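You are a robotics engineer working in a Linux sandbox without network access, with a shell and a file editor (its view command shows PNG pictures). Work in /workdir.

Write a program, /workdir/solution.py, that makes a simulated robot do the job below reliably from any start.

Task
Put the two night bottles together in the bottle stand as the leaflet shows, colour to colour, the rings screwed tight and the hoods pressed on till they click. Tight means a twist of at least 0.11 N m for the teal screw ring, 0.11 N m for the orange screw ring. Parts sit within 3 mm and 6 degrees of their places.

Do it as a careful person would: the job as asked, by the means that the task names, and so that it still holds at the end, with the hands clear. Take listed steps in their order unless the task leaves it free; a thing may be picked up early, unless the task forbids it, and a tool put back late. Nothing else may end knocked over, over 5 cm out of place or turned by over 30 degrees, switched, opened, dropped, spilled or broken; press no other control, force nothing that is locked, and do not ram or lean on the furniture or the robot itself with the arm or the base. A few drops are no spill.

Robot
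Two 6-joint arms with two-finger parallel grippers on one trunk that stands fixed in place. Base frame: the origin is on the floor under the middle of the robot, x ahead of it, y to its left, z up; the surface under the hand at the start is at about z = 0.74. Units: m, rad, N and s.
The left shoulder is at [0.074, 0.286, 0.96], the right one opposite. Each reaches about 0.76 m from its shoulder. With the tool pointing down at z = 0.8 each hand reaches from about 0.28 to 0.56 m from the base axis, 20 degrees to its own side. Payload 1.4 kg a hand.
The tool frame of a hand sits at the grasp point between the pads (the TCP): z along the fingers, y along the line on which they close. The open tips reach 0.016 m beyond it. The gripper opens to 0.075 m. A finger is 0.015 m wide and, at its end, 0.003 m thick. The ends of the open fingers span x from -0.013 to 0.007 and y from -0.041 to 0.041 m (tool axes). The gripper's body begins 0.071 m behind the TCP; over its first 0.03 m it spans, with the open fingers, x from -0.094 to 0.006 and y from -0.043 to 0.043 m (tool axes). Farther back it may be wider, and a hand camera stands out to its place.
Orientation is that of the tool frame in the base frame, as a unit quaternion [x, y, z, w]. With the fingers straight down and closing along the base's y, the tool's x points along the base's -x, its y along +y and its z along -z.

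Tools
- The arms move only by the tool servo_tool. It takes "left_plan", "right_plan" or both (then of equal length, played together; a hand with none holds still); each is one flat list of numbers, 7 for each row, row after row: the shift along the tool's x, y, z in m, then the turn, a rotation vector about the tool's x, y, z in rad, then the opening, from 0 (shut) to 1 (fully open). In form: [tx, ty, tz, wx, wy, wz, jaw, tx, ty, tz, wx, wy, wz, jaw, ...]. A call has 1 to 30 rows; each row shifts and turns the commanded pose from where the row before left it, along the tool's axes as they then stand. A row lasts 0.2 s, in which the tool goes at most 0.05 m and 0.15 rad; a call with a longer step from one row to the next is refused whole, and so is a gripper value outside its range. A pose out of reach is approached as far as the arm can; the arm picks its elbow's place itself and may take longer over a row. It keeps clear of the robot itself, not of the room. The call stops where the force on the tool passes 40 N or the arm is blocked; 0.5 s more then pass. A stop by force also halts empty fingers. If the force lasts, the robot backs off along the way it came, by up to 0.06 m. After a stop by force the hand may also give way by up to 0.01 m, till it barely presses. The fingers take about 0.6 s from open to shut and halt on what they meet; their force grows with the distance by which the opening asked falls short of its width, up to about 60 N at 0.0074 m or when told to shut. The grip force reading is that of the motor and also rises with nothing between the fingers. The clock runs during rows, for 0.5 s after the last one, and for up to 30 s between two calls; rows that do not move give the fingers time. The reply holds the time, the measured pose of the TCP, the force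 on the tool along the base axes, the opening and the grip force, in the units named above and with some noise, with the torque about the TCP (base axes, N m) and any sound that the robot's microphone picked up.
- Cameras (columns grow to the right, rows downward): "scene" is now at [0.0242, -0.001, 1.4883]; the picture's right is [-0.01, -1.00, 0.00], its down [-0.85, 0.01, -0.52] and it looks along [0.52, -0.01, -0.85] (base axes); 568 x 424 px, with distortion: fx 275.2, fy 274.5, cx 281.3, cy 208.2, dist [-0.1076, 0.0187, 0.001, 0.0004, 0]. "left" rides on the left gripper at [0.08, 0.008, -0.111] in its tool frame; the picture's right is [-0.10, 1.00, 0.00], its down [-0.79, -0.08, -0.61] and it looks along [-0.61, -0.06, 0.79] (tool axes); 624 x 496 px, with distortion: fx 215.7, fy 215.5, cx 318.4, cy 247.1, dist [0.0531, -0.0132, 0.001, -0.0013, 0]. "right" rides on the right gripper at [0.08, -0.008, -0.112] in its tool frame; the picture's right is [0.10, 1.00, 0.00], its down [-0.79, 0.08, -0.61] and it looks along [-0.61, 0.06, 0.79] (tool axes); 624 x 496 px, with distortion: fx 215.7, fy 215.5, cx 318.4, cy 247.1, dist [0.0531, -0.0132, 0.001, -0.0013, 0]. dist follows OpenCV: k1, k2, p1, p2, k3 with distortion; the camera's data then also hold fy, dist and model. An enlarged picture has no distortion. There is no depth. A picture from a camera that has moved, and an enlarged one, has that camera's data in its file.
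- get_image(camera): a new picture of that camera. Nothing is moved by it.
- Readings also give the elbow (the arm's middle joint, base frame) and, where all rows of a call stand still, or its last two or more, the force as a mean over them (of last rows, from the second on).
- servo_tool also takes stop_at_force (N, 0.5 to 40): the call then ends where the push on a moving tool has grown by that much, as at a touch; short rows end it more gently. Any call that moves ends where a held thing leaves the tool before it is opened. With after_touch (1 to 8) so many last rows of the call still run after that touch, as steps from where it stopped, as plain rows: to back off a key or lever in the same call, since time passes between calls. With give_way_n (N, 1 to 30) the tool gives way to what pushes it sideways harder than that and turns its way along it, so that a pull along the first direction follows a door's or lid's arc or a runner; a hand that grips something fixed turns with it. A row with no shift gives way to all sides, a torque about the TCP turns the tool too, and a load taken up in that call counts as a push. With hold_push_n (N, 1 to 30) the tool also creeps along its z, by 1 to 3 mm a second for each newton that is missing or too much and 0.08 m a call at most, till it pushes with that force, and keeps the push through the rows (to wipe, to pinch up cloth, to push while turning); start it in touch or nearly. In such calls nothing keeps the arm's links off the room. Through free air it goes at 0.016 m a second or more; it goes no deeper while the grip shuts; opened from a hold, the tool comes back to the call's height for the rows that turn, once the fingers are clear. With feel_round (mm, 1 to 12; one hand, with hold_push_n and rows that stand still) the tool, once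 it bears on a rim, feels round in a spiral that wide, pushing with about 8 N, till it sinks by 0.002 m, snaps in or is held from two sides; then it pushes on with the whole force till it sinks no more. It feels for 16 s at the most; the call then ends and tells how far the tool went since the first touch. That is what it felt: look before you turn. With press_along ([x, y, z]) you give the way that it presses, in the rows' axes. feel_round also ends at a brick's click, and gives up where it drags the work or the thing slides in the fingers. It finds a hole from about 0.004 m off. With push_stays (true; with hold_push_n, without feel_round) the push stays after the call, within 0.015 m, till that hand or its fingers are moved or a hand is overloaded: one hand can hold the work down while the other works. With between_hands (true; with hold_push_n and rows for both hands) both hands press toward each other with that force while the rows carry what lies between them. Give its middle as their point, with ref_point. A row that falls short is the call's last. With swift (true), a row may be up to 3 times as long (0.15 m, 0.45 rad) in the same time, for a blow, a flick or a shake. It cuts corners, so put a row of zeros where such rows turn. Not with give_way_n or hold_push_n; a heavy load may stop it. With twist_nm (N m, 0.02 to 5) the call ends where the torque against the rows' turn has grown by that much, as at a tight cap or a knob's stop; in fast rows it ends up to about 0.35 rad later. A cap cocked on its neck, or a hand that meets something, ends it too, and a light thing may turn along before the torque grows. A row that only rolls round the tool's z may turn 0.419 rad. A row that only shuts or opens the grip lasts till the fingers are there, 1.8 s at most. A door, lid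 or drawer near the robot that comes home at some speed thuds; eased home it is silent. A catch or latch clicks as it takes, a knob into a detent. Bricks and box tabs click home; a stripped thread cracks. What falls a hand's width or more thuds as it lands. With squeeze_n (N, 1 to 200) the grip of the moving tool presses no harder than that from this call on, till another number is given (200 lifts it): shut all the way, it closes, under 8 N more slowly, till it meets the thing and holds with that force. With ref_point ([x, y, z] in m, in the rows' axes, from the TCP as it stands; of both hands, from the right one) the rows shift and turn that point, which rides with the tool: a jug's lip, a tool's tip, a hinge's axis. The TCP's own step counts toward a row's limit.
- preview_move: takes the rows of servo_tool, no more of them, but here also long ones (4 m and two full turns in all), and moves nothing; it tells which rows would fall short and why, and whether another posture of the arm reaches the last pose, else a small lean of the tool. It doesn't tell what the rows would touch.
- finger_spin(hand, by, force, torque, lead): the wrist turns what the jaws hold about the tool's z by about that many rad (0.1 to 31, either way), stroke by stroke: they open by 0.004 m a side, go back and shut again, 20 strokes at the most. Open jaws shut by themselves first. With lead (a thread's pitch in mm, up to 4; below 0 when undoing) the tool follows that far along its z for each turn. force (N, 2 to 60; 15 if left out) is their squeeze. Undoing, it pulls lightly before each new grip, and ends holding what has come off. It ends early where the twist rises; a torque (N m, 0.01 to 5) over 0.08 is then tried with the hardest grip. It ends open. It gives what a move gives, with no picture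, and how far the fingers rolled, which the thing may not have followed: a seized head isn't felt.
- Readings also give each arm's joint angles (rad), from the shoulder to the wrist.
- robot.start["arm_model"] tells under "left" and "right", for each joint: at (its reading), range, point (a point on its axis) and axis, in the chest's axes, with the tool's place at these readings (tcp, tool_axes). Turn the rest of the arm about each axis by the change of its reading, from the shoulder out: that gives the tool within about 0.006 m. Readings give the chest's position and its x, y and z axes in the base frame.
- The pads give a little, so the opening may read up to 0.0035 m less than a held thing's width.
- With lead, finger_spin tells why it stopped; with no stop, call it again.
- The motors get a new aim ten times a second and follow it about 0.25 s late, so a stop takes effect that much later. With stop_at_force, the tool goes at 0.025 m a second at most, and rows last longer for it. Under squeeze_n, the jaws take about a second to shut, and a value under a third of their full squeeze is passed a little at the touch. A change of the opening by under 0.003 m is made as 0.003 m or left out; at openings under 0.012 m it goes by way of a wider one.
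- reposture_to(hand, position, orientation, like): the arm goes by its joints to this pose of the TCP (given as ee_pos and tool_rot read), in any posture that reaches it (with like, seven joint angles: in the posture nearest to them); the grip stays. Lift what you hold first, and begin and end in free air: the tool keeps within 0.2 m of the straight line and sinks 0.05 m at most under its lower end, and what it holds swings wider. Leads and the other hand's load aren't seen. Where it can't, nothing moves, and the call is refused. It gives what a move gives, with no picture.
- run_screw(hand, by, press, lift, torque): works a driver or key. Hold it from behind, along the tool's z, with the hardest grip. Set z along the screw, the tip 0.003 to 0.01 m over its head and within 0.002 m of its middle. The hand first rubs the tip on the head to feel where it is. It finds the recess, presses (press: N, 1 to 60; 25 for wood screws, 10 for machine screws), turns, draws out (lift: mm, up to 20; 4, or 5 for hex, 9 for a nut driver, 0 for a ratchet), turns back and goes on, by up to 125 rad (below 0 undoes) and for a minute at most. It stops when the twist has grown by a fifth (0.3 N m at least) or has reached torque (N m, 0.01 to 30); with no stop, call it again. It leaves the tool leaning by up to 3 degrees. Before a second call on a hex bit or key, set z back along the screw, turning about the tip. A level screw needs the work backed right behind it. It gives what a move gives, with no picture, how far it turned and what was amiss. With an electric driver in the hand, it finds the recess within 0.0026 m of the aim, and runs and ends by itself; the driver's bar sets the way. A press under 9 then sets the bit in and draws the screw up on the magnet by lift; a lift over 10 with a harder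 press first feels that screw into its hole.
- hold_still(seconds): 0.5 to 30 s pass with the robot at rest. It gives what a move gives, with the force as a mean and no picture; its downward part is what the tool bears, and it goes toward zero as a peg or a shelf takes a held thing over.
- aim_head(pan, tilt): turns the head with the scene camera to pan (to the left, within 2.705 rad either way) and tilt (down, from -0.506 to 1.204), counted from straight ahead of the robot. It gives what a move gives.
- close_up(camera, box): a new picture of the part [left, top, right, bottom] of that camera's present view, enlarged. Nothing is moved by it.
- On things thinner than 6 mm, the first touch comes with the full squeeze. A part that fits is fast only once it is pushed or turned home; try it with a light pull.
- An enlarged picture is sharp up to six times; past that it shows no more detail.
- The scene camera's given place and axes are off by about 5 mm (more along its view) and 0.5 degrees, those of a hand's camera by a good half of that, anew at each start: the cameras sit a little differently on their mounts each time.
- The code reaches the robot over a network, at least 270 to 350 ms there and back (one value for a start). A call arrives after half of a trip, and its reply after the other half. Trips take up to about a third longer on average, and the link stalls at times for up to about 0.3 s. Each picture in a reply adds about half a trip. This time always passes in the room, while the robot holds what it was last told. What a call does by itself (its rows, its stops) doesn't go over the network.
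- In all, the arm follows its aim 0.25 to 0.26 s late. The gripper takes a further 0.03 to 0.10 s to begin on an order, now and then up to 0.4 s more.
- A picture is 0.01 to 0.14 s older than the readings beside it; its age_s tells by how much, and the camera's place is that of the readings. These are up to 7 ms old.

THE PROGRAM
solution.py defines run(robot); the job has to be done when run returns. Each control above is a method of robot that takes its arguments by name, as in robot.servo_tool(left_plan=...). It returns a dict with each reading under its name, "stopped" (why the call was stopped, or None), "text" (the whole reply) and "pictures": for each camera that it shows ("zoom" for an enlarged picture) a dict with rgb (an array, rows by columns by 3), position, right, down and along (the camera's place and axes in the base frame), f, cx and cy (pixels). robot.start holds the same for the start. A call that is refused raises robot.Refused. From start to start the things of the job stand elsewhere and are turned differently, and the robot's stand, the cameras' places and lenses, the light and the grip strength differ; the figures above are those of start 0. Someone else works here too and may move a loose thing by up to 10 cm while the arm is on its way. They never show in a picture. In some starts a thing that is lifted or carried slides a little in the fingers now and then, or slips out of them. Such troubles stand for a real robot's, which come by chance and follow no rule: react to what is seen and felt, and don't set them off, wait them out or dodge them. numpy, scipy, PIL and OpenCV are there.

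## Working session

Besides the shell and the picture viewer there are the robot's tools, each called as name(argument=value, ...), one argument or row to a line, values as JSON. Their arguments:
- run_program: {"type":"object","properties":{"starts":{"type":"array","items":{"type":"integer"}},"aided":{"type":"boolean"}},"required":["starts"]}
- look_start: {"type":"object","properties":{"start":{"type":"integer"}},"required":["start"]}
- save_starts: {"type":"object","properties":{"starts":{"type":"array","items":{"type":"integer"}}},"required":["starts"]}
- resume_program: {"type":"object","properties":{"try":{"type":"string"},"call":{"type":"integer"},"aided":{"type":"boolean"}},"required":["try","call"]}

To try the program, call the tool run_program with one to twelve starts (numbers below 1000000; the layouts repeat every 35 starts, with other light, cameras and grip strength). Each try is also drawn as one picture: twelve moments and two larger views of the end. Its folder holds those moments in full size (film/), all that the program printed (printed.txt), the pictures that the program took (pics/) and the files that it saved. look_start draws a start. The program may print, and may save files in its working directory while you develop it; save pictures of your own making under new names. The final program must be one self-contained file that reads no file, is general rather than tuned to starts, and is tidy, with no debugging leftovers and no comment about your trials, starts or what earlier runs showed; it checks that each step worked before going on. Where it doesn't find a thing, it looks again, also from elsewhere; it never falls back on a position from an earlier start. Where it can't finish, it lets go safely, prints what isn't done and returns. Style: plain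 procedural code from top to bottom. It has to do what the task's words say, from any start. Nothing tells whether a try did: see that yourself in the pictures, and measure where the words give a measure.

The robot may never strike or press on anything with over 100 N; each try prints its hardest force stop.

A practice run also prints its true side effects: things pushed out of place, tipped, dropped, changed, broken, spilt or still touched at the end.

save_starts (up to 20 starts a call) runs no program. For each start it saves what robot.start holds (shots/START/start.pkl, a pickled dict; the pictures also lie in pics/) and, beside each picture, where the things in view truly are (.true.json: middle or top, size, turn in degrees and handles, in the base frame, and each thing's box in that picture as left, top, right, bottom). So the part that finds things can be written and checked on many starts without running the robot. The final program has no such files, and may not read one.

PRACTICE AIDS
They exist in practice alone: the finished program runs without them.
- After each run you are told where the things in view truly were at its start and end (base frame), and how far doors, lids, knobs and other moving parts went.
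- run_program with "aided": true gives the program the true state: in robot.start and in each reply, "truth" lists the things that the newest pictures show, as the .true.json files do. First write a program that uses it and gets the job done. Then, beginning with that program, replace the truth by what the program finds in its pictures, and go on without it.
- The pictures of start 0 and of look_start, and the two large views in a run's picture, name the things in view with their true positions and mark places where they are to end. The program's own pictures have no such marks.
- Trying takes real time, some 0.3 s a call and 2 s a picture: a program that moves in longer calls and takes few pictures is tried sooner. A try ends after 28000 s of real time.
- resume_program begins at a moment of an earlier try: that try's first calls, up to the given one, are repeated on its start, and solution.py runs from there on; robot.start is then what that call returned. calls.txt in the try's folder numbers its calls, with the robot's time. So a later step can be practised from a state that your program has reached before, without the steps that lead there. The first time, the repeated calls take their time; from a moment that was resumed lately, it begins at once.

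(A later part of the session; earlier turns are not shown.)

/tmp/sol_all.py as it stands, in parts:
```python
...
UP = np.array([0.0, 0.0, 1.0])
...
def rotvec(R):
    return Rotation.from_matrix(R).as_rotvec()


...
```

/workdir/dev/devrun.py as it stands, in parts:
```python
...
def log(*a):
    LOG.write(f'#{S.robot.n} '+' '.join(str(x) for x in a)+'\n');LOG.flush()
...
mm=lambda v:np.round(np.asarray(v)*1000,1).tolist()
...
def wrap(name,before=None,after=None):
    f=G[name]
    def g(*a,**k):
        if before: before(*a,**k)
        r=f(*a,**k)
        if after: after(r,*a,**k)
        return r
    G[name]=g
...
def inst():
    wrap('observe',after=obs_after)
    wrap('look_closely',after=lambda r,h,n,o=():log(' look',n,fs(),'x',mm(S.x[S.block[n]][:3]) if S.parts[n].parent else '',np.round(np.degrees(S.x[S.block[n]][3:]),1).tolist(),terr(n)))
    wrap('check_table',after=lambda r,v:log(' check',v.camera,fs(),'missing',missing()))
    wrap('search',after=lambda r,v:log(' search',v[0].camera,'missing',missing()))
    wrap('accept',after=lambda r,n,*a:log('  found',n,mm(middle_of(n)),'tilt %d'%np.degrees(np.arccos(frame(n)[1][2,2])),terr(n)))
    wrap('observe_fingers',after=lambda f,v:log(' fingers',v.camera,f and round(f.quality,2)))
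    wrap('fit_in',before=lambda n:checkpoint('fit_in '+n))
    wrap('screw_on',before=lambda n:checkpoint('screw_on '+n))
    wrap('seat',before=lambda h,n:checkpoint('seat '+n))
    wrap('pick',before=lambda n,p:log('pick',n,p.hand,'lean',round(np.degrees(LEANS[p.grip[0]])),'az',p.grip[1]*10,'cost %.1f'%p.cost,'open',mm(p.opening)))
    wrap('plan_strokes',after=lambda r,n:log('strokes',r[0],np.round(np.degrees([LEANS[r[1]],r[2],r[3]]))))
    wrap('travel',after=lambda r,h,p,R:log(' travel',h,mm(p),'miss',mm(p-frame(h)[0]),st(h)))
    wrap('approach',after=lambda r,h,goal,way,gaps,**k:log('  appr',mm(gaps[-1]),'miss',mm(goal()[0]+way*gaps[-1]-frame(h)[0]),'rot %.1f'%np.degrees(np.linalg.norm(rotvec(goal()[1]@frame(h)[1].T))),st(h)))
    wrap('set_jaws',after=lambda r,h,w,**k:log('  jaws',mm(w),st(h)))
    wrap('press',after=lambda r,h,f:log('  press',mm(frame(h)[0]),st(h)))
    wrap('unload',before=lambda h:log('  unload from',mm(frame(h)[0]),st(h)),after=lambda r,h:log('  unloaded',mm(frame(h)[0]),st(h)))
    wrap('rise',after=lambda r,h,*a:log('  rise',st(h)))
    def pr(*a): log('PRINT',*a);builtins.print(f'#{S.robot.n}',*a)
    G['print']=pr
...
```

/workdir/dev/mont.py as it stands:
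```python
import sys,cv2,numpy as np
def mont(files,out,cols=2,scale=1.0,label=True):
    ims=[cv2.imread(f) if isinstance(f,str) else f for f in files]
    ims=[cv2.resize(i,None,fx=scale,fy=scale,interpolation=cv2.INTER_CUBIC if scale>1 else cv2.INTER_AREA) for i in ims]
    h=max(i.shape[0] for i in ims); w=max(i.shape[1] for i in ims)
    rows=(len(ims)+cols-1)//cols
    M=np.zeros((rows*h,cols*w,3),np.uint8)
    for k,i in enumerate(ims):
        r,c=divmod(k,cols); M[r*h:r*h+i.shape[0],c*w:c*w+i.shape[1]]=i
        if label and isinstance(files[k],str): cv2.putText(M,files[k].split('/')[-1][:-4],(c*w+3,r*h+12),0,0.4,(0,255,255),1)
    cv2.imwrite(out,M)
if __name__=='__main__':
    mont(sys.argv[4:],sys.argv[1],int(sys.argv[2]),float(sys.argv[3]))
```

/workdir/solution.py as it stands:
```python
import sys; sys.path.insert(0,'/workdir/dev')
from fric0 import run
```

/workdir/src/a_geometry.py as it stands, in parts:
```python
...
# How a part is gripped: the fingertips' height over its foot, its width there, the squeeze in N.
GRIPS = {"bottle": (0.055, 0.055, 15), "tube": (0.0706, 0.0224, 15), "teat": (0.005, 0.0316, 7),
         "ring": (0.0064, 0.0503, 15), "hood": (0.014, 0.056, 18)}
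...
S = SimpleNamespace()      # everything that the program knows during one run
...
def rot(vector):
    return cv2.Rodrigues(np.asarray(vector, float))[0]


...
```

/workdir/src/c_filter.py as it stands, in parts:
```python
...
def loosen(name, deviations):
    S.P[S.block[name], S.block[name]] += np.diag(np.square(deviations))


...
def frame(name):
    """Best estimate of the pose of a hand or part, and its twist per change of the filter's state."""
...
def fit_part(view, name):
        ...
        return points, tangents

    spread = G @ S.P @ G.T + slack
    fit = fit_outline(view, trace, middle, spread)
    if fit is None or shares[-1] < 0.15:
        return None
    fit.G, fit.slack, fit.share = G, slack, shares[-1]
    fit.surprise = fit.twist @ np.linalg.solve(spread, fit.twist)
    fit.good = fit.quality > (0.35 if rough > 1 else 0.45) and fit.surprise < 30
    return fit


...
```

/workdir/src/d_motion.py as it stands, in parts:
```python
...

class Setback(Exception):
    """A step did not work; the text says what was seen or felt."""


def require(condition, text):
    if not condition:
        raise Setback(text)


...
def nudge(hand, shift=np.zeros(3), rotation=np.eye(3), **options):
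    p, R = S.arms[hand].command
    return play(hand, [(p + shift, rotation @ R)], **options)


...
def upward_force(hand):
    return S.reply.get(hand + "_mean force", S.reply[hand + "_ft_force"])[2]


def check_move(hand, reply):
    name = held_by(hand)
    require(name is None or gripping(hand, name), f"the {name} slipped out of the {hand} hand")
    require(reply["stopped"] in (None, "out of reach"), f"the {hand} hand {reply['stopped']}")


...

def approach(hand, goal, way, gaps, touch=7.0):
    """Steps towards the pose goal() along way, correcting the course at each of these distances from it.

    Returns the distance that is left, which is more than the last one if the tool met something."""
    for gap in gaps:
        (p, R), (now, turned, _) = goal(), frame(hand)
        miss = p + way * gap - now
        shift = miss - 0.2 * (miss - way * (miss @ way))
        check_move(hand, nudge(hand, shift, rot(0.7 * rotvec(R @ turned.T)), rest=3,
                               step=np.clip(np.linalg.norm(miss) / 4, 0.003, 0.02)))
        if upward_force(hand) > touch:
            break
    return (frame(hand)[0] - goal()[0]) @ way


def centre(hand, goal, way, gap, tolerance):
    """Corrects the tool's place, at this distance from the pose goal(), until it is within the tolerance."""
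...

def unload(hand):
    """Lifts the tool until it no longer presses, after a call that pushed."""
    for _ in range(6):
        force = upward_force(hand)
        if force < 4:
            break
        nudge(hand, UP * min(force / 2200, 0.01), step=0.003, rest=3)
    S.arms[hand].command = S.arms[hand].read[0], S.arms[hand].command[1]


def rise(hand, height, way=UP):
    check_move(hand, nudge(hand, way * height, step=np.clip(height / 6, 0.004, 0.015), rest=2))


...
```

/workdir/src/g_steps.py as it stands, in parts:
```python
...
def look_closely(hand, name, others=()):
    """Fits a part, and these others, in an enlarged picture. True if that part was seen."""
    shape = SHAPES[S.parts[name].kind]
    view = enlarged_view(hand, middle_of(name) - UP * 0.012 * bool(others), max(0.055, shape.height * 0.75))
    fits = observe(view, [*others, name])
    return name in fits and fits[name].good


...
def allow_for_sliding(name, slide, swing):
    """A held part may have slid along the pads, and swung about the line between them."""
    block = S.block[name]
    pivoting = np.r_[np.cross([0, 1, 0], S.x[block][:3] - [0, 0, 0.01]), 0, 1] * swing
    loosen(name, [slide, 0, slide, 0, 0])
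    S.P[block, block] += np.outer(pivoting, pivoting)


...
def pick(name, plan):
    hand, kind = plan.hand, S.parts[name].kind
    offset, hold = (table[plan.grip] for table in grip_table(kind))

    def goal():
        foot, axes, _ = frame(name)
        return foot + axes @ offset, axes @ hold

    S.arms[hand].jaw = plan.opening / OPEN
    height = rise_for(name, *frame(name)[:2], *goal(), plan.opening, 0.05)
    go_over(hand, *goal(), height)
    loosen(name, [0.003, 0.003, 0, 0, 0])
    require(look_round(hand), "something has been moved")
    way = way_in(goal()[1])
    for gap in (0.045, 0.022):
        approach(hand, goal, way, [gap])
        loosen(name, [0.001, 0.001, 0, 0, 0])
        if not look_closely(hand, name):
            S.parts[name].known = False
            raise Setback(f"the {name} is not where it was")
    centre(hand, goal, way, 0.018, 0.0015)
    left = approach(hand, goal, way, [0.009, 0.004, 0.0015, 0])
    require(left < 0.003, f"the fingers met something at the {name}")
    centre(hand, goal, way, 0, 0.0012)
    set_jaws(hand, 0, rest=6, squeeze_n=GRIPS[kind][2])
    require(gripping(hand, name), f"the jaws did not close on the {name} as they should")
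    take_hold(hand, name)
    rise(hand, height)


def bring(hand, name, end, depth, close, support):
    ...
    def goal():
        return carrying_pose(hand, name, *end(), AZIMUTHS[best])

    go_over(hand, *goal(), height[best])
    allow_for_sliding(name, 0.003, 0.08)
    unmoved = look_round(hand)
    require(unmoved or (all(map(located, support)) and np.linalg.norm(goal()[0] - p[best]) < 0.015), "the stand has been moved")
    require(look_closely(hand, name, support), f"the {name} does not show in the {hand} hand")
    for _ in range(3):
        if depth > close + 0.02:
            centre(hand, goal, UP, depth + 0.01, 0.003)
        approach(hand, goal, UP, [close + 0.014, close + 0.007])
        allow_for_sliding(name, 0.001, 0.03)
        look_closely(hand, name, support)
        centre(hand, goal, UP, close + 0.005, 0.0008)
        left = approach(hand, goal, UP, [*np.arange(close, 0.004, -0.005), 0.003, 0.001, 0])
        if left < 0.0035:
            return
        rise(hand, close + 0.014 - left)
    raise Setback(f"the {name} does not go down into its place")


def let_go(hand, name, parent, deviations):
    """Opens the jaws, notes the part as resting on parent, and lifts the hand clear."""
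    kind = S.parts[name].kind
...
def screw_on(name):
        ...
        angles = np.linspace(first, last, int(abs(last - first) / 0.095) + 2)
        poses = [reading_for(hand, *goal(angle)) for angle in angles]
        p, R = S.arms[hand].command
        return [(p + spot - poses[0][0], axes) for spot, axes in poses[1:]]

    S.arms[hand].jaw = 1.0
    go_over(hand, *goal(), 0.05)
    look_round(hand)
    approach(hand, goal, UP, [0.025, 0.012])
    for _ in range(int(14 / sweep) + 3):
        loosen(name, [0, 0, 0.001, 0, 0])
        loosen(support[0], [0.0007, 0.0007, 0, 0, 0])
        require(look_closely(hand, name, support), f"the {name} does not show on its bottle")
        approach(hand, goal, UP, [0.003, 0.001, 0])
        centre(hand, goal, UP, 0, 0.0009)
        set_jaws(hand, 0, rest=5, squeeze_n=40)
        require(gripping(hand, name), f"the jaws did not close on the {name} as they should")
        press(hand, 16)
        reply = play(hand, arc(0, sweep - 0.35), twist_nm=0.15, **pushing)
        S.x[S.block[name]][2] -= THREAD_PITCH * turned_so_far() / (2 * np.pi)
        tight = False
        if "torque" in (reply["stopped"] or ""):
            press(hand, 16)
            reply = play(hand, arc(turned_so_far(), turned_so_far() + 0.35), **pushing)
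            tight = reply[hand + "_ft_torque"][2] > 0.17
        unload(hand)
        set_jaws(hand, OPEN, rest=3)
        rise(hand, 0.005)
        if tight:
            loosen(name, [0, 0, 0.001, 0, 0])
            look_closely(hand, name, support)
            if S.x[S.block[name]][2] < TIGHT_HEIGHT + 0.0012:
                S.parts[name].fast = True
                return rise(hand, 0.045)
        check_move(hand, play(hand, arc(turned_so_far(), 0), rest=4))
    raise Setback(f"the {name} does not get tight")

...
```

```bash
cd /workdir && cat > dev/plot.py <<'EOF'
import numpy as np,cv2
def plot(panels,out,W=1300,H=170):
    ims=[]
    for title,series in panels:
        im=np.full((H,W,3),255,np.uint8);lo=min(np.min(s) for s in series);hi=max(np.max(s) for s in series)
        y=lambda v:(H-12-(np.asarray(v)-lo)/(hi-lo+1e-9)*(H-28))
        if lo<0<hi: cv2.line(im,(0,int(y(0))),(W,int(y(0))),(180,180,180))
        for s,c in zip(series,[(0,0,220),(0,150,0),(220,0,0),(0,150,200),(200,0,200),(0,0,0)]):
            P=np.stack([np.linspace(40,W-10,len(s)),y(s)],-1);cv2.polylines(im,[(P*16).astype(np.int32)],False,c,1,cv2.LINE_AA,4)
        cv2.putText(im,'%s  [%.2f, %.2f]'%(title,lo,hi),(5,12),0,.45,(0,0,0));ims.append(im)
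    cv2.imwrite(out,np.vstack(ims))
EOF
cat > dev/fric1.py <<'EOF'
from load import *
from plot import plot
P=[]
for s in (6,23):
    D=pickle.load(open(f'/workdir/runs/021_start{s}/fric.pkl','rb'))
    u=np.array([np.cos(-.7),np.sin(-.7),0]);w=np.cross(UP,u)
    d=np.array([c[0]-r[0] for _,c,r,*_ in D])*1000;a=np.array([rotvec(c[1]@r[1].T) for _,c,r,*_ in D])*1000
    P+=[('dp out/side/z',[d@u,d@w,d[:,2]]),('rot',[a@u,a@w,a[:,2]])]
c=np.array([c[0]-D[0][1][0] for _,c,r,*_ in D])*1000
P+=[('cmd',[c@u,c@w,c[:,2]]),('F',[np.array([x[4] for x in D])@v for v in (u,w,UP)])]
plot(P,'/tmp/p.png')
EOF
cd dev && python3 fric1.py
```

```text
(no output)
```

View /tmp/p.png

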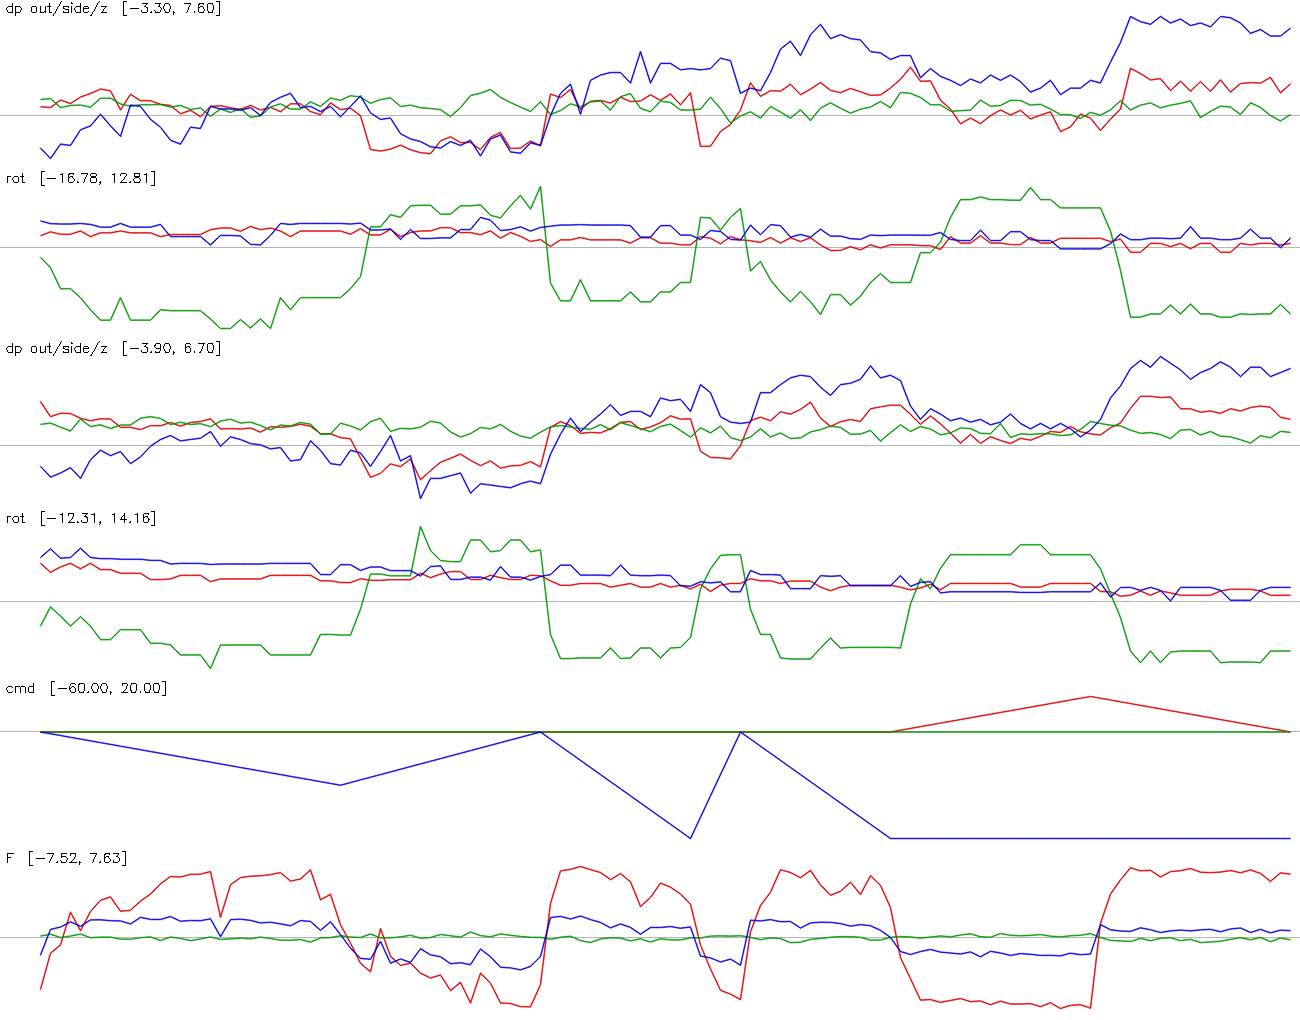

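```bash
cd /workdir && python3 - <<'EOF'
import re
def sub(f,a,b):
    s=open(f).read();assert s.count(a)==1,(f,a,s.count(a));open(f,'w').write(s.replace(a,b))
s=open('src/d_motion.py').read()
i=s.index('def approach(');j=s.index('def unload(')
s=s[:i]+'''def offset_from(hand, goal, way):
    """How far the tool stands off the pose goal() along way, and its miss across that."""
    miss = goal()[0] - frame(hand)[0]
    return -miss @ way, miss - (miss @ way) * way


def approach(hand, goal, way, end, stride, steer=0.8):
    """Goes against way in strides till the pose goal() is only end away. False if the tool meets something first.

    The joints' play makes the tool jump aside where it turns back, so the course is only corrected on the way down."""
    for _ in range(20):
        gap, aside = offset_from(hand, goal, way)
        if gap < end + 0.0008:
            return True
        down = (gap - end) / np.ceil((gap - end) / stride)
        check_move(hand, nudge(hand, steer * aside - way * down, rot(steer * rotvec(goal()[1] @ frame(hand)[1].T)),
                               rest=3, step=np.clip(down / 3, 0.002, 0.015)))
        if upward_force(hand) > TOUCH:
            break
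    return False


def line_up(hand, goal, way, end, tolerance):
    """Approaches till the pose goal() is only end away, and again from higher up if it is not met closely enough."""
    for again in range(4):
        if again:
            rise(hand, 0.012, way)
        free = approach(hand, goal, way, end, 0.004)
        gap, aside = offset_from(hand, goal, way)
        require(free or gap < end + 0.002, f"the {hand} hand meets something on its way down")
        if np.linalg.norm(aside) < tolerance * (1 + 0.4 * again):
            return
    raise Setback(f"the {hand} hand does not get to its place")


'''+s[j:]
s=s.replace('''class Setback(Exception):''','''TOUCH = 7.0     # an upward force over this is more than the joints' friction


class Setback(Exception):''')
open('src/d_motion.py','w').write(s)
g='src/g_steps.py'
sub(g,'''        approach(hand, goal, way, [gap])
        loosen(name, [0.001''','''        require(approach(hand, goal, way, gap, 0.015), f"the fingers met something at the {name}")
        loosen(name, [0.001''')
sub(g,'''    centre(hand, goal, way, 0.018, 0.0015)
    left = approach(hand, goal, way, [0.009, 0.004, 0.0015, 0])
    require(left < 0.003, f"the fingers met something at the {name}")
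    centre(hand, goal, way, 0, 0.0012)
''','''    approach(hand, goal, way, 0.008, 0.007)
    line_up(hand, goal, way, 0, 0.0013)
''')
sub(g,'''    for _ in range(3):
        if depth > close + 0.02:
            centre(hand, goal, UP, depth + 0.01, 0.003)
        approach(hand, goal, UP, [close + 0.014, close + 0.007])
        allow_for_sliding(name, 0.001, 0.03)
        look_closely(hand, name, support)
        centre(hand, goal, UP, close + 0.005, 0.0008)
        left = approach(hand, goal, UP, [*np.arange(close, 0.004, -0.005), 0.003, 0.001, 0])
        if left < 0.0035:
            return
        rise(hand, close + 0.014 - left)
''','''    if depth > close + 0.02:
        line_up(hand, goal, UP, depth + 0.004, 0.003)
    for _ in range(3):
        require(approach(hand, goal, UP, close + 0.013, 0.012), f"the {name} meets something on its way down")
        allow_for_sliding(name, 0.001, 0.03)
        look_closely(hand, name, support)
        line_up(hand, goal, UP, close + 0.002, 0.001)
        approach(hand, goal, UP, 0, 0.005, steer=0)
        allow_for_sliding(name, 0.001, 0.06)
        look_closely(hand, name, support)
        gap = offset_from(hand, goal, UP)[0]
        if gap < 0.0035 and frame(name)[1][2, 2] > np.cos(0.09):
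            return
        rise(hand, close + 0.022 - gap)
''')
sub(g,'''    approach(hand, goal, UP, [0.025, 0.012])
''','''    approach(hand, goal, UP, 0.012, 0.013)
''')
sub(g,'''        approach(hand, goal, UP, [0.003, 0.001, 0])
        centre(hand, goal, UP, 0, 0.0009)
''','''        line_up(hand, goal, UP, 0, 0.001)
''')
sub(g,'''        rise(hand, 0.005)
''','''        rise(hand, 0.008)
''')
sub('src/c_filter.py','''(0.35 if rough > 1 else 0.45)''','''{"teat": 0.3, "bottle": 0.35, "hood": 0.35}.get(S.parts[name].kind, 0.45)''')
sub('src/a_geometry.py','''"bottle": (0.055, 0.055, 15)''','''"bottle": (0.055, 0.055, 40)''')
sub('dev/devrun.py','''wrap('approach',after=lambda r,h,goal,way,gaps,**k:log('  appr',mm(gaps[-1]),'miss',mm(goal()[0]+way*gaps[-1]-frame(h)[0])''','''wrap('approach',after=lambda r,h,goal,way,end,stride,**k:log('  appr',mm(end),r,'miss',mm(goal()[0]+way*end-frame(h)[0])''')
EOF
printf "import sys; sys.path.insert(0,'/workdir/dev')\nfrom devrun import run\n" > solution.py; cd dev && python3 -c "import load"
```

```text
(no output)
```

run_program(
  starts=[6,23,1,2],
  aided=true,
)

```text
start 6: the program ran to its end; ended at 1531 s after 751 calls; force stops 0; side effects: none; picture: runs/022_start6/film.png
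truly, at the start (base frame, m): bottle stand middle [0.335, -0.059, 0.758], turned 94.0 degrees; teal wide bottle middle [0.491, 0.241, 0.79], turned -48.0 degrees; vent tube middle [0.478, 0.069, 0.779], turned -115.0 degrees; wide teat middle [0.407, 0.168, 0.759], turned -179.0 degrees; orange wide bottle middle [0.468, -0.18, 0.79], turned 3.0 degrees; vent tube middle [0.384, -0.259, 0.779], turned 138.0 degrees; wide teat middle [0.596, -0.344, 0.759], turned 55.0 degrees; teal screw ring middle [0.544, 0.332, 0.748], turned 0.0 degrees; teal bottle hood middle [0.268, 0.271, 0.767], turned -89.0 degrees; orange screw ring middle [0.445, -0.286, 0.748], turned 44.0 degrees; orange bottle hood middle [0.619, -0.248, 0.767], turned 152.0 degrees
truly, at the end (base frame, m): bottle stand middle [0.335, -0.06, 0.758], turned 94.0 degrees; teal wide bottle middle [0.332, -0.116, 0.802], turned -128.0 degrees; vent tube middle [0.292, -0.046, 0.79], turned 167.0 degrees; orange wide bottle middle [0.278, -0.063, 0.782], turned -19.0 degrees; vent tube middle [0.332, -0.115, 0.825], turned 130.0 degrees; teal screw ring middle [0.332, -0.116, 0.852], turned -180.0 degrees; teal bottle hood middle [0.332, -0.116, 0.874], turned -76.0 degrees; orange screw ring middle [0.307, -0.027, 0.801], turned -34.0 degrees; orange bottle hood middle [0.32, -0.01, 0.809], turned 158.0 degrees
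#554 the teal hood sits askew
#560 the teal hood is not where it was
#573 the teal hood is not where it was
#628 the orange hood sits askew
#716 the orange hood does not show in its place
#727 the orange hood can't be reached
#735 the teal hood is not where it was
#741 the orange hood can't be reached
#749 the teal hood is not where it was
#751 Not done: teal hood, orange hood

start 23: the program ran to its end; ended at 1439 s after 678 calls; force stops 0; side effects: nb hood orange is still touched; picture: runs/022_start23/film.png
truly, at the start (base frame, m): bottle stand middle [0.454, 0.05, 0.758], turned -90.0 degrees; teal wide bottle middle [0.301, 0.3, 0.79], turned -26.0 degrees; vent tube middle [0.55, 0.126, 0.779], turned -102.0 degrees; wide teat middle [0.356, 0.027, 0.759], turned -36.0 degrees; orange wide bottle middle [0.466, -0.109, 0.79], turned 3.0 degrees; vent tube middle [0.446, 0.261, 0.779], turned 160.0 degrees; wide teat middle [0.488, -0.193, 0.759], turned 84.0 degrees; teal screw ring middle [0.521, 0.377, 0.748], turned 10.0 degrees; teal bottle hood middle [0.529, 0.262, 0.767], turned 166.0 degrees; orange screw ring middle [0.346, -0.142, 0.748], turned -103.0 degrees; orange bottle hood middle [0.352, -0.318, 0.767], turned 21.0 degrees; tube holder middle [0.571, 0.04, 0.777], turned -88.0 degrees
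truly, at the end (base frame, m): bottle stand middle [0.455, 0.051, 0.758], turned -90.0 degrees; teal wide bottle middle [0.462, 0.106, 0.802], turned -29.0 degrees; vent tube middle [0.211, -0.515, 0.958], turned 166.0 degrees; wide teat middle [0.461, 0.106, 0.873], turned -26.0 degrees; orange wide bottle middle [0.2, -0.513, 0.937], turned -72.0 degrees; vent tube middle [0.461, 0.105, 0.825], turned 94.0 degrees; wide teat middle [0.231, -0.517, 1.001], turned 45.0 degrees; teal screw ring middle [0.462, 0.106, 0.852], turned -137.0 degrees; teal bottle hood middle [0.462, 0.106, 0.874], turned 135.0 degrees; orange screw ring middle [0.221, -0.516, 0.982], turned 92.0 degrees; orange bottle hood middle [0.23, -0.517, 1.003], turned 16.0 degrees
#465 the jaws did not close on the orange ring as they should
#499 the jaws did not close on the orange ring as they should
#650 the orange hood sits askew
#666 the orange hood does not show in the right hand
#670 the orange hood does not show in the right hand
#674 the orange hood does not show in the right hand
#677 the stand has been moved
#678 Not done: orange hood

start 1: the program ran to its end; ended at 552 s after 270 calls; force stops 0; side effects: none; picture: runs/022_start1/film.png
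truly, at the start (base frame, m): bottle stand middle [0.366, 0.061, 0.758], turned -23.0 degrees; teal wide bottle middle [0.418, 0.22, 0.79], turned -102.0 degrees; vent tube middle [0.619, 0.217, 0.779], turned 24.0 degrees; wide teat middle [0.613, 0.296, 0.759], turned 34.0 degrees; orange wide bottle middle [0.617, -0.094, 0.79], turned 62.0 degrees; vent tube middle [0.543, -0.275, 0.779], turned -17.0 degrees; wide teat middle [0.351, -0.191, 0.759], turned -84.0 degrees; teal screw ring middle [0.524, 0.214, 0.748], turned 133.0 degrees; teal bottle hood middle [0.487, 0.312, 0.767], turned 102.0 degrees; orange screw ring middle [0.427, -0.088, 0.748], turned -176.0 degrees; orange bottle hood middle [0.435, -0.287, 0.767], turned 18.0 degrees; tube holder middle [0.57, 0.05, 0.777], turned -90.0 degrees
truly, at the end (base frame, m): bottle stand middle [0.366, 0.061, 0.758], turned -23.0 degrees; teal wide bottle middle [0.315, 0.089, 0.802], turned -132.0 degrees; vent tube middle [0.411, 0.046, 0.828], turned 4.0 degrees; wide teat middle [0.613, 0.296, 0.759], turned 34.0 degrees; orange wide bottle middle [0.42, 0.044, 0.802], turned 81.0 degrees; vent tube middle [0.314, 0.081, 0.828], turned 44.0 degrees; wide teat middle [0.351, -0.191, 0.759], turned -84.0 degrees; teal screw ring middle [0.524, 0.214, 0.748], turned 133.0 degrees; teal bottle hood middle [0.487, 0.312, 0.767], turned 102.0 degrees; orange screw ring middle [0.427, -0.088, 0.748], turned -176.0 degrees; orange bottle hood middle [0.435, -0.287, 0.767], turned 18.0 degrees
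#181 the orange tube does not show in its place
#204 the orange tube or its place is not to be seen
#226 the orange tube or its place is not to be seen
#248 the orange tube or its place is not to be seen
#270 the orange tube or its place is not to be seen
#270 Not done: orange tube, teal teat, orange teat, teal ring, orange ring, teal hood, orange hood

start 2: the program ran to its end; ended at 486 s after 260 calls; force stops 0; side effects: nb bottle teal is still touched; picture: runs/022_start2/film.png
truly, at the start (base frame, m): bottle stand middle [0.504, 0.1, 0.758], turned -90.0 degrees; teal wide bottle middle [0.359, 0.05, 0.79], turned -119.0 degrees; vent tube middle [0.553, 0.385, 0.779], turned 108.0 degrees; wide teat middle [0.538, 0.479, 0.759], turned -91.0 degrees; orange wide bottle middle [0.533, -0.192, 0.79], turned -88.0 degrees; vent tube middle [0.555, 0.318, 0.779], turned 73.0 degrees; wide teat middle [0.424, -0.068, 0.759], turned -176.0 degrees; teal screw ring middle [0.374, 0.245, 0.748], turned 169.0 degrees; teal bottle hood middle [0.411, 0.342, 0.767], turned -174.0 degrees; orange screw ring middle [0.314, -0.036, 0.748], turned -103.0 degrees; orange bottle hood middle [0.489, -0.301, 0.767], turned 178.0 degrees; tube holder middle [0.62, 0.1, 0.777], turned -90.0 degrees
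truly, at the end (base frame, m): bottle stand middle [0.504, 0.1, 0.758], turned -90.0 degrees; teal wide bottle middle [0.244, 0.49, 0.978], turned -76.0 degrees; vent tube middle [0.553, 0.385, 0.779], turned 108.0 degrees; wide teat middle [0.538, 0.479, 0.759], turned -91.0 degrees; orange wide bottle middle [0.533, -0.192, 0.79], turned -88.0 degrees; vent tube middle [0.555, 0.318, 0.779], turned 73.0 degrees; wide teat middle [0.424, -0.068, 0.759], turned -176.0 degrees; teal screw ring middle [0.374, 0.245, 0.748], turned 169.0 degrees; teal bottle hood middle [0.411, 0.342, 0.767], turned -174.0 degrees; orange screw ring middle [0.314, -0.036, 0.748], turned -103.0 degrees; orange bottle hood middle [0.489, -0.301, 0.767], turned 178.0 degrees
#49 the teal bottle sits askew
#116 the teal bottle does not go down into its place
#160 the teal bottle does not go down into its place
#209 the teal bottle does not go down into its place
#258 the teal bottle does not go down into its place
#260 Not done: teal bottle, orange bottle, teal tube, orange tube, teal teat, orange teat, teal ring, orange ring, teal hood, orange hood
```

```bash
cd /workdir; cut -c1-230 runs/022_start2/log.txt | sed -n '20,95p'
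```

```text
#9   found teal sleeve [622.9, 67.7, 777.0] tilt 0 
#9   found orange sleeve [623.1, 134.6, 777.0] tilt 0 
#9  search scene missing []
#9 CHECKPOINT fit_in teal bottle t 10.7 cpu 4
#9 pick teal bottle left lean 10 az 320 cost 0.7 open 75.0
#10  travel left [363.1, 52.0, 909.9] miss [1.8, -0.3, -1.7] F [-3.7, 3.0, -0.4] T [0.0, 0.03, -0.01] o 0.075/0.1
#11  check left tbot:0.85/3 orin:0.73/0 tsoc:0.74/0 otea:0.93/0 osoc:0.74/0 osle:0.80/1 tsle:1.00/0 obot:0.75/0 missing []
#15   appr 45.0 True miss [-0.0, 0.9, -0.1] rot 0.2 F [-0.4, 0.4, 1.9] T [0.05, 0.04, -0.01] o 0.075/0.1
#16  look teal bottle tbot:0.60/1 x  [-0.0, -0.0] true [359, 50, 790] t0 est-true [4.7, 0.8, 0.0]
#18   appr 22.0 True miss [0.5, -0.4, 1.0] rot 0.1 F [-1.9, 1.8, 1.2] T [0.03, -0.02, -0.01] o 0.075/0.1
#19  look teal bottle tbot:0.66/0 x  [-0.0, -0.0] true [359, 50, 790] t0 est-true [4.5, 0.8, 0.0]
#21   appr 8.0 True miss [-0.1, -0.2, -0.1] rot 0.3 F [-0.2, 0.4, 2.1] T [0.05, 0.0, -0.01] o 0.075/0.1
#24   appr 0 True miss [0.1, 0.2, 0.6] rot 0.3 F [-3.8, 3.0, 0.7] T [0.04, -0.01, 0.01] o 0.075/0.1
#25   jaws 0 F [1.5, -1.4, 2.5] T [0.15, 0.05, 0.01] o 0.0502/36.4
#26   rise F [0.5, -0.4, -2.4] T [-0.01, -0.04, -0.01] o 0.0502/36.4
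#26 CHECKPOINT seat teal bottle t 53.9 cpu 5
#27  travel left [512.1, 156.5, 908.9] miss [1.5, -0.4, 2.1] F [7.9, -2.9, 0.6] T [0.06, 0.02, 0.04] o 0.0502/36.6
#28  check left tbot:0.65/1 tsoc:0.68/2 osoc:0.75/0 ttub:0.68/0 otub:0.75/0 otea:0.81/0 obot:0.83/0 ohoo:0.71/0 missing []
#29  look teal bottle tsoc:0.89/4 tbot:0.47/0 x [6.0, -0.1, 72.5] [0.1, -1.5] true [508, 151, 886] t1 est-true [6.6, -0.8, -2.7]
#34   appr 37.0 True miss [0.7, 0.3, 0.5] rot 0.3 F [1.6, -0.5, 0.7] T [0.01, 0.03, -0.02] o 0.0502/36.7
#35  look teal bottle tsoc:0.93/0 tbot:0.47/0 x [5.5, -0.1, 72.8] [0.0, -1.6] true [506, 156, 843] t1 est-true [7.8, -1.1, -4.9]
#38   appr 26.0 True miss [0.1, -0.2, -0.5] rot 0.3 F [3.9, -1.3, 0.6] T [0.01, 0.05, -0.03] o 0.0502/36.3
#45   appr 0 True miss [-2.8, 1.3, -0.1] rot 1.1 F [0.0, 0.2, 1.7] T [-0.01, 0.07, -0.03] o 0.0502/36.3
#46  look teal bottle tsoc:0.94/0 tbot:0.46/1 x [5.4, -0.0, 73.0] [0.0, -1.9] true [509, 156, 807] t0 est-true [7.8, -1.9, -4.1]
#46   unload from [511.9, 156.0, 825.8] F [0.0, 0.2, 1.7] T [-0.01, 0.07, -0.03] o 0.0502/36.3
#46   unloaded [511.9, 156.0, 825.8] F [0.0, 0.2, 1.7] T [-0.01, 0.07, -0.03] o 0.0502/36.3
#47   jaws 68.0 F [-0.1, 0.0, 1.3] T [-0.03, 0.01, -0.03] o 0.068/0.0
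#48   rise F [1.1, -0.1, -2.2] T [-0.05, -0.01, -0.01] o 0.068/0.2
#49  look teal bottle tsoc:0.91/1 tbot:0.56/3 x [4.3, -2.4, 11.2] [-1.2, -2.9] true [509, 156, 802] t0 est-true [4.4, -0.3, -0.9]
#49 PRINT the teal bottle sits askew
#50 CHECKPOINT fit_in teal bottle t 99.1 cpu 5
#50 pick teal bottle left lean 10 az 340 cost 0.7 open 75.0
#51  travel left [510.8, 156.7, 911.5] miss [4.2, -1.4, 5.5] F [6.6, -2.0, 0.7] T [0.05, 0.02, 0.0] o 0.075/0.0
#52  check left tbot:0.67/2 tsoc:0.71/2 osoc:0.76/0 ttub:0.74/0 osle:0.70/2 otub:0.83/0 tsle:0.78/0 otea:0.84/0 obot:0.81/0 ohoo:0.69/0 missing []
#56   appr 45.0 True miss [0.4, -0.6, 0.9] rot 0.1 F [-3.9, 1.1, 0.5] T [0.05, 0.03, 0.06] o 0.075/0.0
#57  look teal bottle tbot:0.51/1 x [0.6, -0.5, 10.8] [-1.1, -2.6] true [509, 156, 802] t0 est-true [0.8, 1.6, -1.3]
#60   appr 22.0 True miss [0.7, -0.3, 0.2] rot 0.2 F [-0.5, -0.2, 2.3] T [0.06, 0.02, 0.02] o 0.075/0.0
#61  look teal bottle tbot:0.50/0 x [1.2, -0.5, 10.7] [-1.1, -2.6] true [509, 156, 802] t0 est-true [1.3, 1.5, -1.3]
#63   appr 8.0 True miss [0.4, 0.9, 0.3] rot 0.4 F [-0.4, -0.3, 1.6] T [0.03, 0.04, 0.0] o 0.075/0.0
#67   appr 0 True miss [-1.1, 1.0, 0.8] rot 0.2 F [-4.8, 1.3, 0.3] T [-0.04, 0.02, 0.0] o 0.075/0.0
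#68   rise F [0.7, -0.3, -2.7] T [-0.02, -0.02, -0.01] o 0.075/0.0
#73   appr 0 True miss [1.6, -0.7, 1.6] rot 0.2 F [0.6, -0.3, 0.2] T [-0.03, 0.04, 0.04] o 0.075/0.1
#74   jaws 0 F [3.0, -1.0, 1.8] T [0.04, 0.07, 0.01] o 0.0502/36.9
#75   rise F [0.7, 0.1, -2.5] T [-0.05, -0.05, 0.0] o 0.0502/36.9
#75 CHECKPOINT seat teal bottle t 147.1 cpu 6
#76  travel left [509.9, 157.6, 908.7] miss [4.5, -0.3, 5.8] F [6.0, -1.6, 0.5] T [-0.02, 0.07, -0.03] o 0.0502/36.1
#77  check left tbot:0.50/1 tsoc:0.66/1 osoc:0.76/0 ttub:0.73/0 otub:0.77/0 otea:0.85/0 obot:0.79/0 ohoo:0.69/0 missing []
#78  look teal bottle tsoc:0.86/2 tbot:0.40/0 x [6.4, -0.0, 69.2] [0.1, 0.0] true [505, 156, 883] t5 est-true [6.7, -0.6, 1.0]
#83   appr 37.0 True miss [0.3, -0.9, -0.7] rot 0.3 F [1.2, -0.3, 1.2] T [0.0, 0.04, 0.04] o 0.0502/36.6
#84  look teal bottle tsoc:0.94/1 tbot:0.45/0 x [6.4, -0.0, 69.8] [0.0, 0.4] true [506, 157, 840] t4 est-true [7.8, -1.5, -1.2]
#88   appr 26.0 True miss [0.1, -0.3, 0.9] rot 0.2 F [-6.9, 2.0, -0.4] T [-0.04, 0.08, 0.01] o 0.0502/36.4
#91   appr 0 False miss [-4.0, 0.1, -17.4] rot 0.9 F [1.1, -0.5, 8.8] T [0.11, 0.2, 0.01] o 0.05/35.4
#92  look teal bottle tsoc:0.77/1 tbot:0.42/5 x [7.9, -0.1, 71.9] [0.1, 1.8] true [510, 157, 822] t9 est-true [9.9, -1.9, -4.3]
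#93   rise F [0.5, -0.4, -3.0] T [-0.02, -0.03, 0.03] o 0.05/35.3
#93   appr 37.0 True miss [-2.4, 0.0, 1.5] rot 1.9 F [0.5, -0.4, -3.0] T [-0.02, -0.03, 0.03] o 0.05/35.3
#94  look teal bottle tsoc:0.71/2 tbot:0.44/1 x [7.7, -0.1, 72.3] [0.1, 1.9] true [504, 159, 839] t12 est-true [10.0, -2.0, -4.0]
#99   appr 26.0 True miss [-0.4, -0.3, -0.5] rot 0.3 F [3.4, -1.4, 0.2] T [0.06, 0.06, 0.05] o 0.05/35.5
#103   appr 0 False miss [-2.4, 0.5, -14.2] rot 1.1 F [3.1, -2.0, 11.0] T [0.25, 0.22, 0.06] o 0.0498/34.9
#104  look teal bottle tsoc:0.60/1 tbot:0.38/0 x [7.7, -0.1, 71.8] [0.0, 2.4] true [506, 158, 823] t11 est-true [11.5, -2.5, -4.3]
#105   rise F [-0.1, -0.6, -2.6] T [0.0, -0.09, 0.09] o 0.0498/35.1
#105   appr 37.0 True miss [-3.0, 0.7, -0.6] rot 0.0 F [-0.1, -0.6, -2.6] T [0.0, -0.09, 0.09] o 0.0498/35.1
#106  look teal bottle tsoc:0.67/2 tbot:0.45/1 x [8.0, -0.1, 72.5] [0.0, 3.1] true [504, 159, 842] t12 est-true [11.5, -3.0, -4.9]
#111   appr 26.0 True miss [-0.6, -0.0, -0.2] rot 0.2 F [0.7, -0.4, 1.3] T [0.0, 0.05, -0.01] o 0.0498/35.3
#114   appr 0 False miss [-0.3, 0.1, -15.8] rot 0.3 F [2.3, -1.4, 8.3] T [0.25, 0.13, 0.02] o 0.0498/35.4
#115  look teal bottle tsoc:0.61/1 tbot:0.37/0 x [9.9, -0.1, 72.7] [0.1, 4.4] true [502, 159, 824] t11 est-true [11.8, -2.8, -5.2]
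#116   rise F [0.9, -0.4, -2.9] T [-0.02, -0.04, 0.0] o 0.0498/35.2
#116 PRINT the teal bottle does not go down into its place
#117 CHECKPOINT fit_in teal bottle t 224.1 cpu 7
#117 CHECKPOINT seat teal bottle t 224.1 cpu 7
#118  travel left [504.7, 159.6, 910.9] miss [4.5, -0.6, 5.1] F [6.7, -1.5, 0.3] T [0.04, 0.03, -0.02] o 0.0498/35.0
#119  check left tbot:0.52/1 tsoc:0.67/0 ttub:0.72/0 osoc:0.76/0 otub:0.73/0 otea:0.81/0 obot:0.81/0 ohoo:0.70/0 missing []
#120  look teal bottle tsoc:0.80/3 tbot:0.40/1 x [9.2, -0.1, 71.8] [0.1, 3.5] true [497, 161, 886] t11 est-true [10.2, -2.5, -3.1]
#125   appr 37.0 True miss [-0.2, 0.1, 1.1] rot 0.3 F [-2.7, 1.2, 1.0] T [-0.07, 0.0, 0.0] o 0.0498/35.3
#126  look teal bottle tsoc:0.73/0 tbot:0.38/0 x [9.3, -0.1, 71.9] [0.1, 3.7] true [503, 158, 842] t11 est-true [11.0, -2.5, -4.5]
#130   appr 26.0 True miss [0.1, 0.5, -0.5] rot 0.2 F [3.8, -1.0, 0.4] T [-0.03, 0.1, 0.05] o 0.0498/35.2
#133   appr 0 False miss [-0.2, 0.7, -16.6] rot 0.3 F [3.6, -1.0, 8.1] T [-0.01, 0.21, 0.04] o 0.0498/34.6
```

```bash
cd /workdir && python3 dev/mont.py /tmp/m.png 3 0.75 runs/022_start2/o0{19,29,46,49,84}.jpg runs/022_start2/o104.jpg
```

```text
(no output)
```

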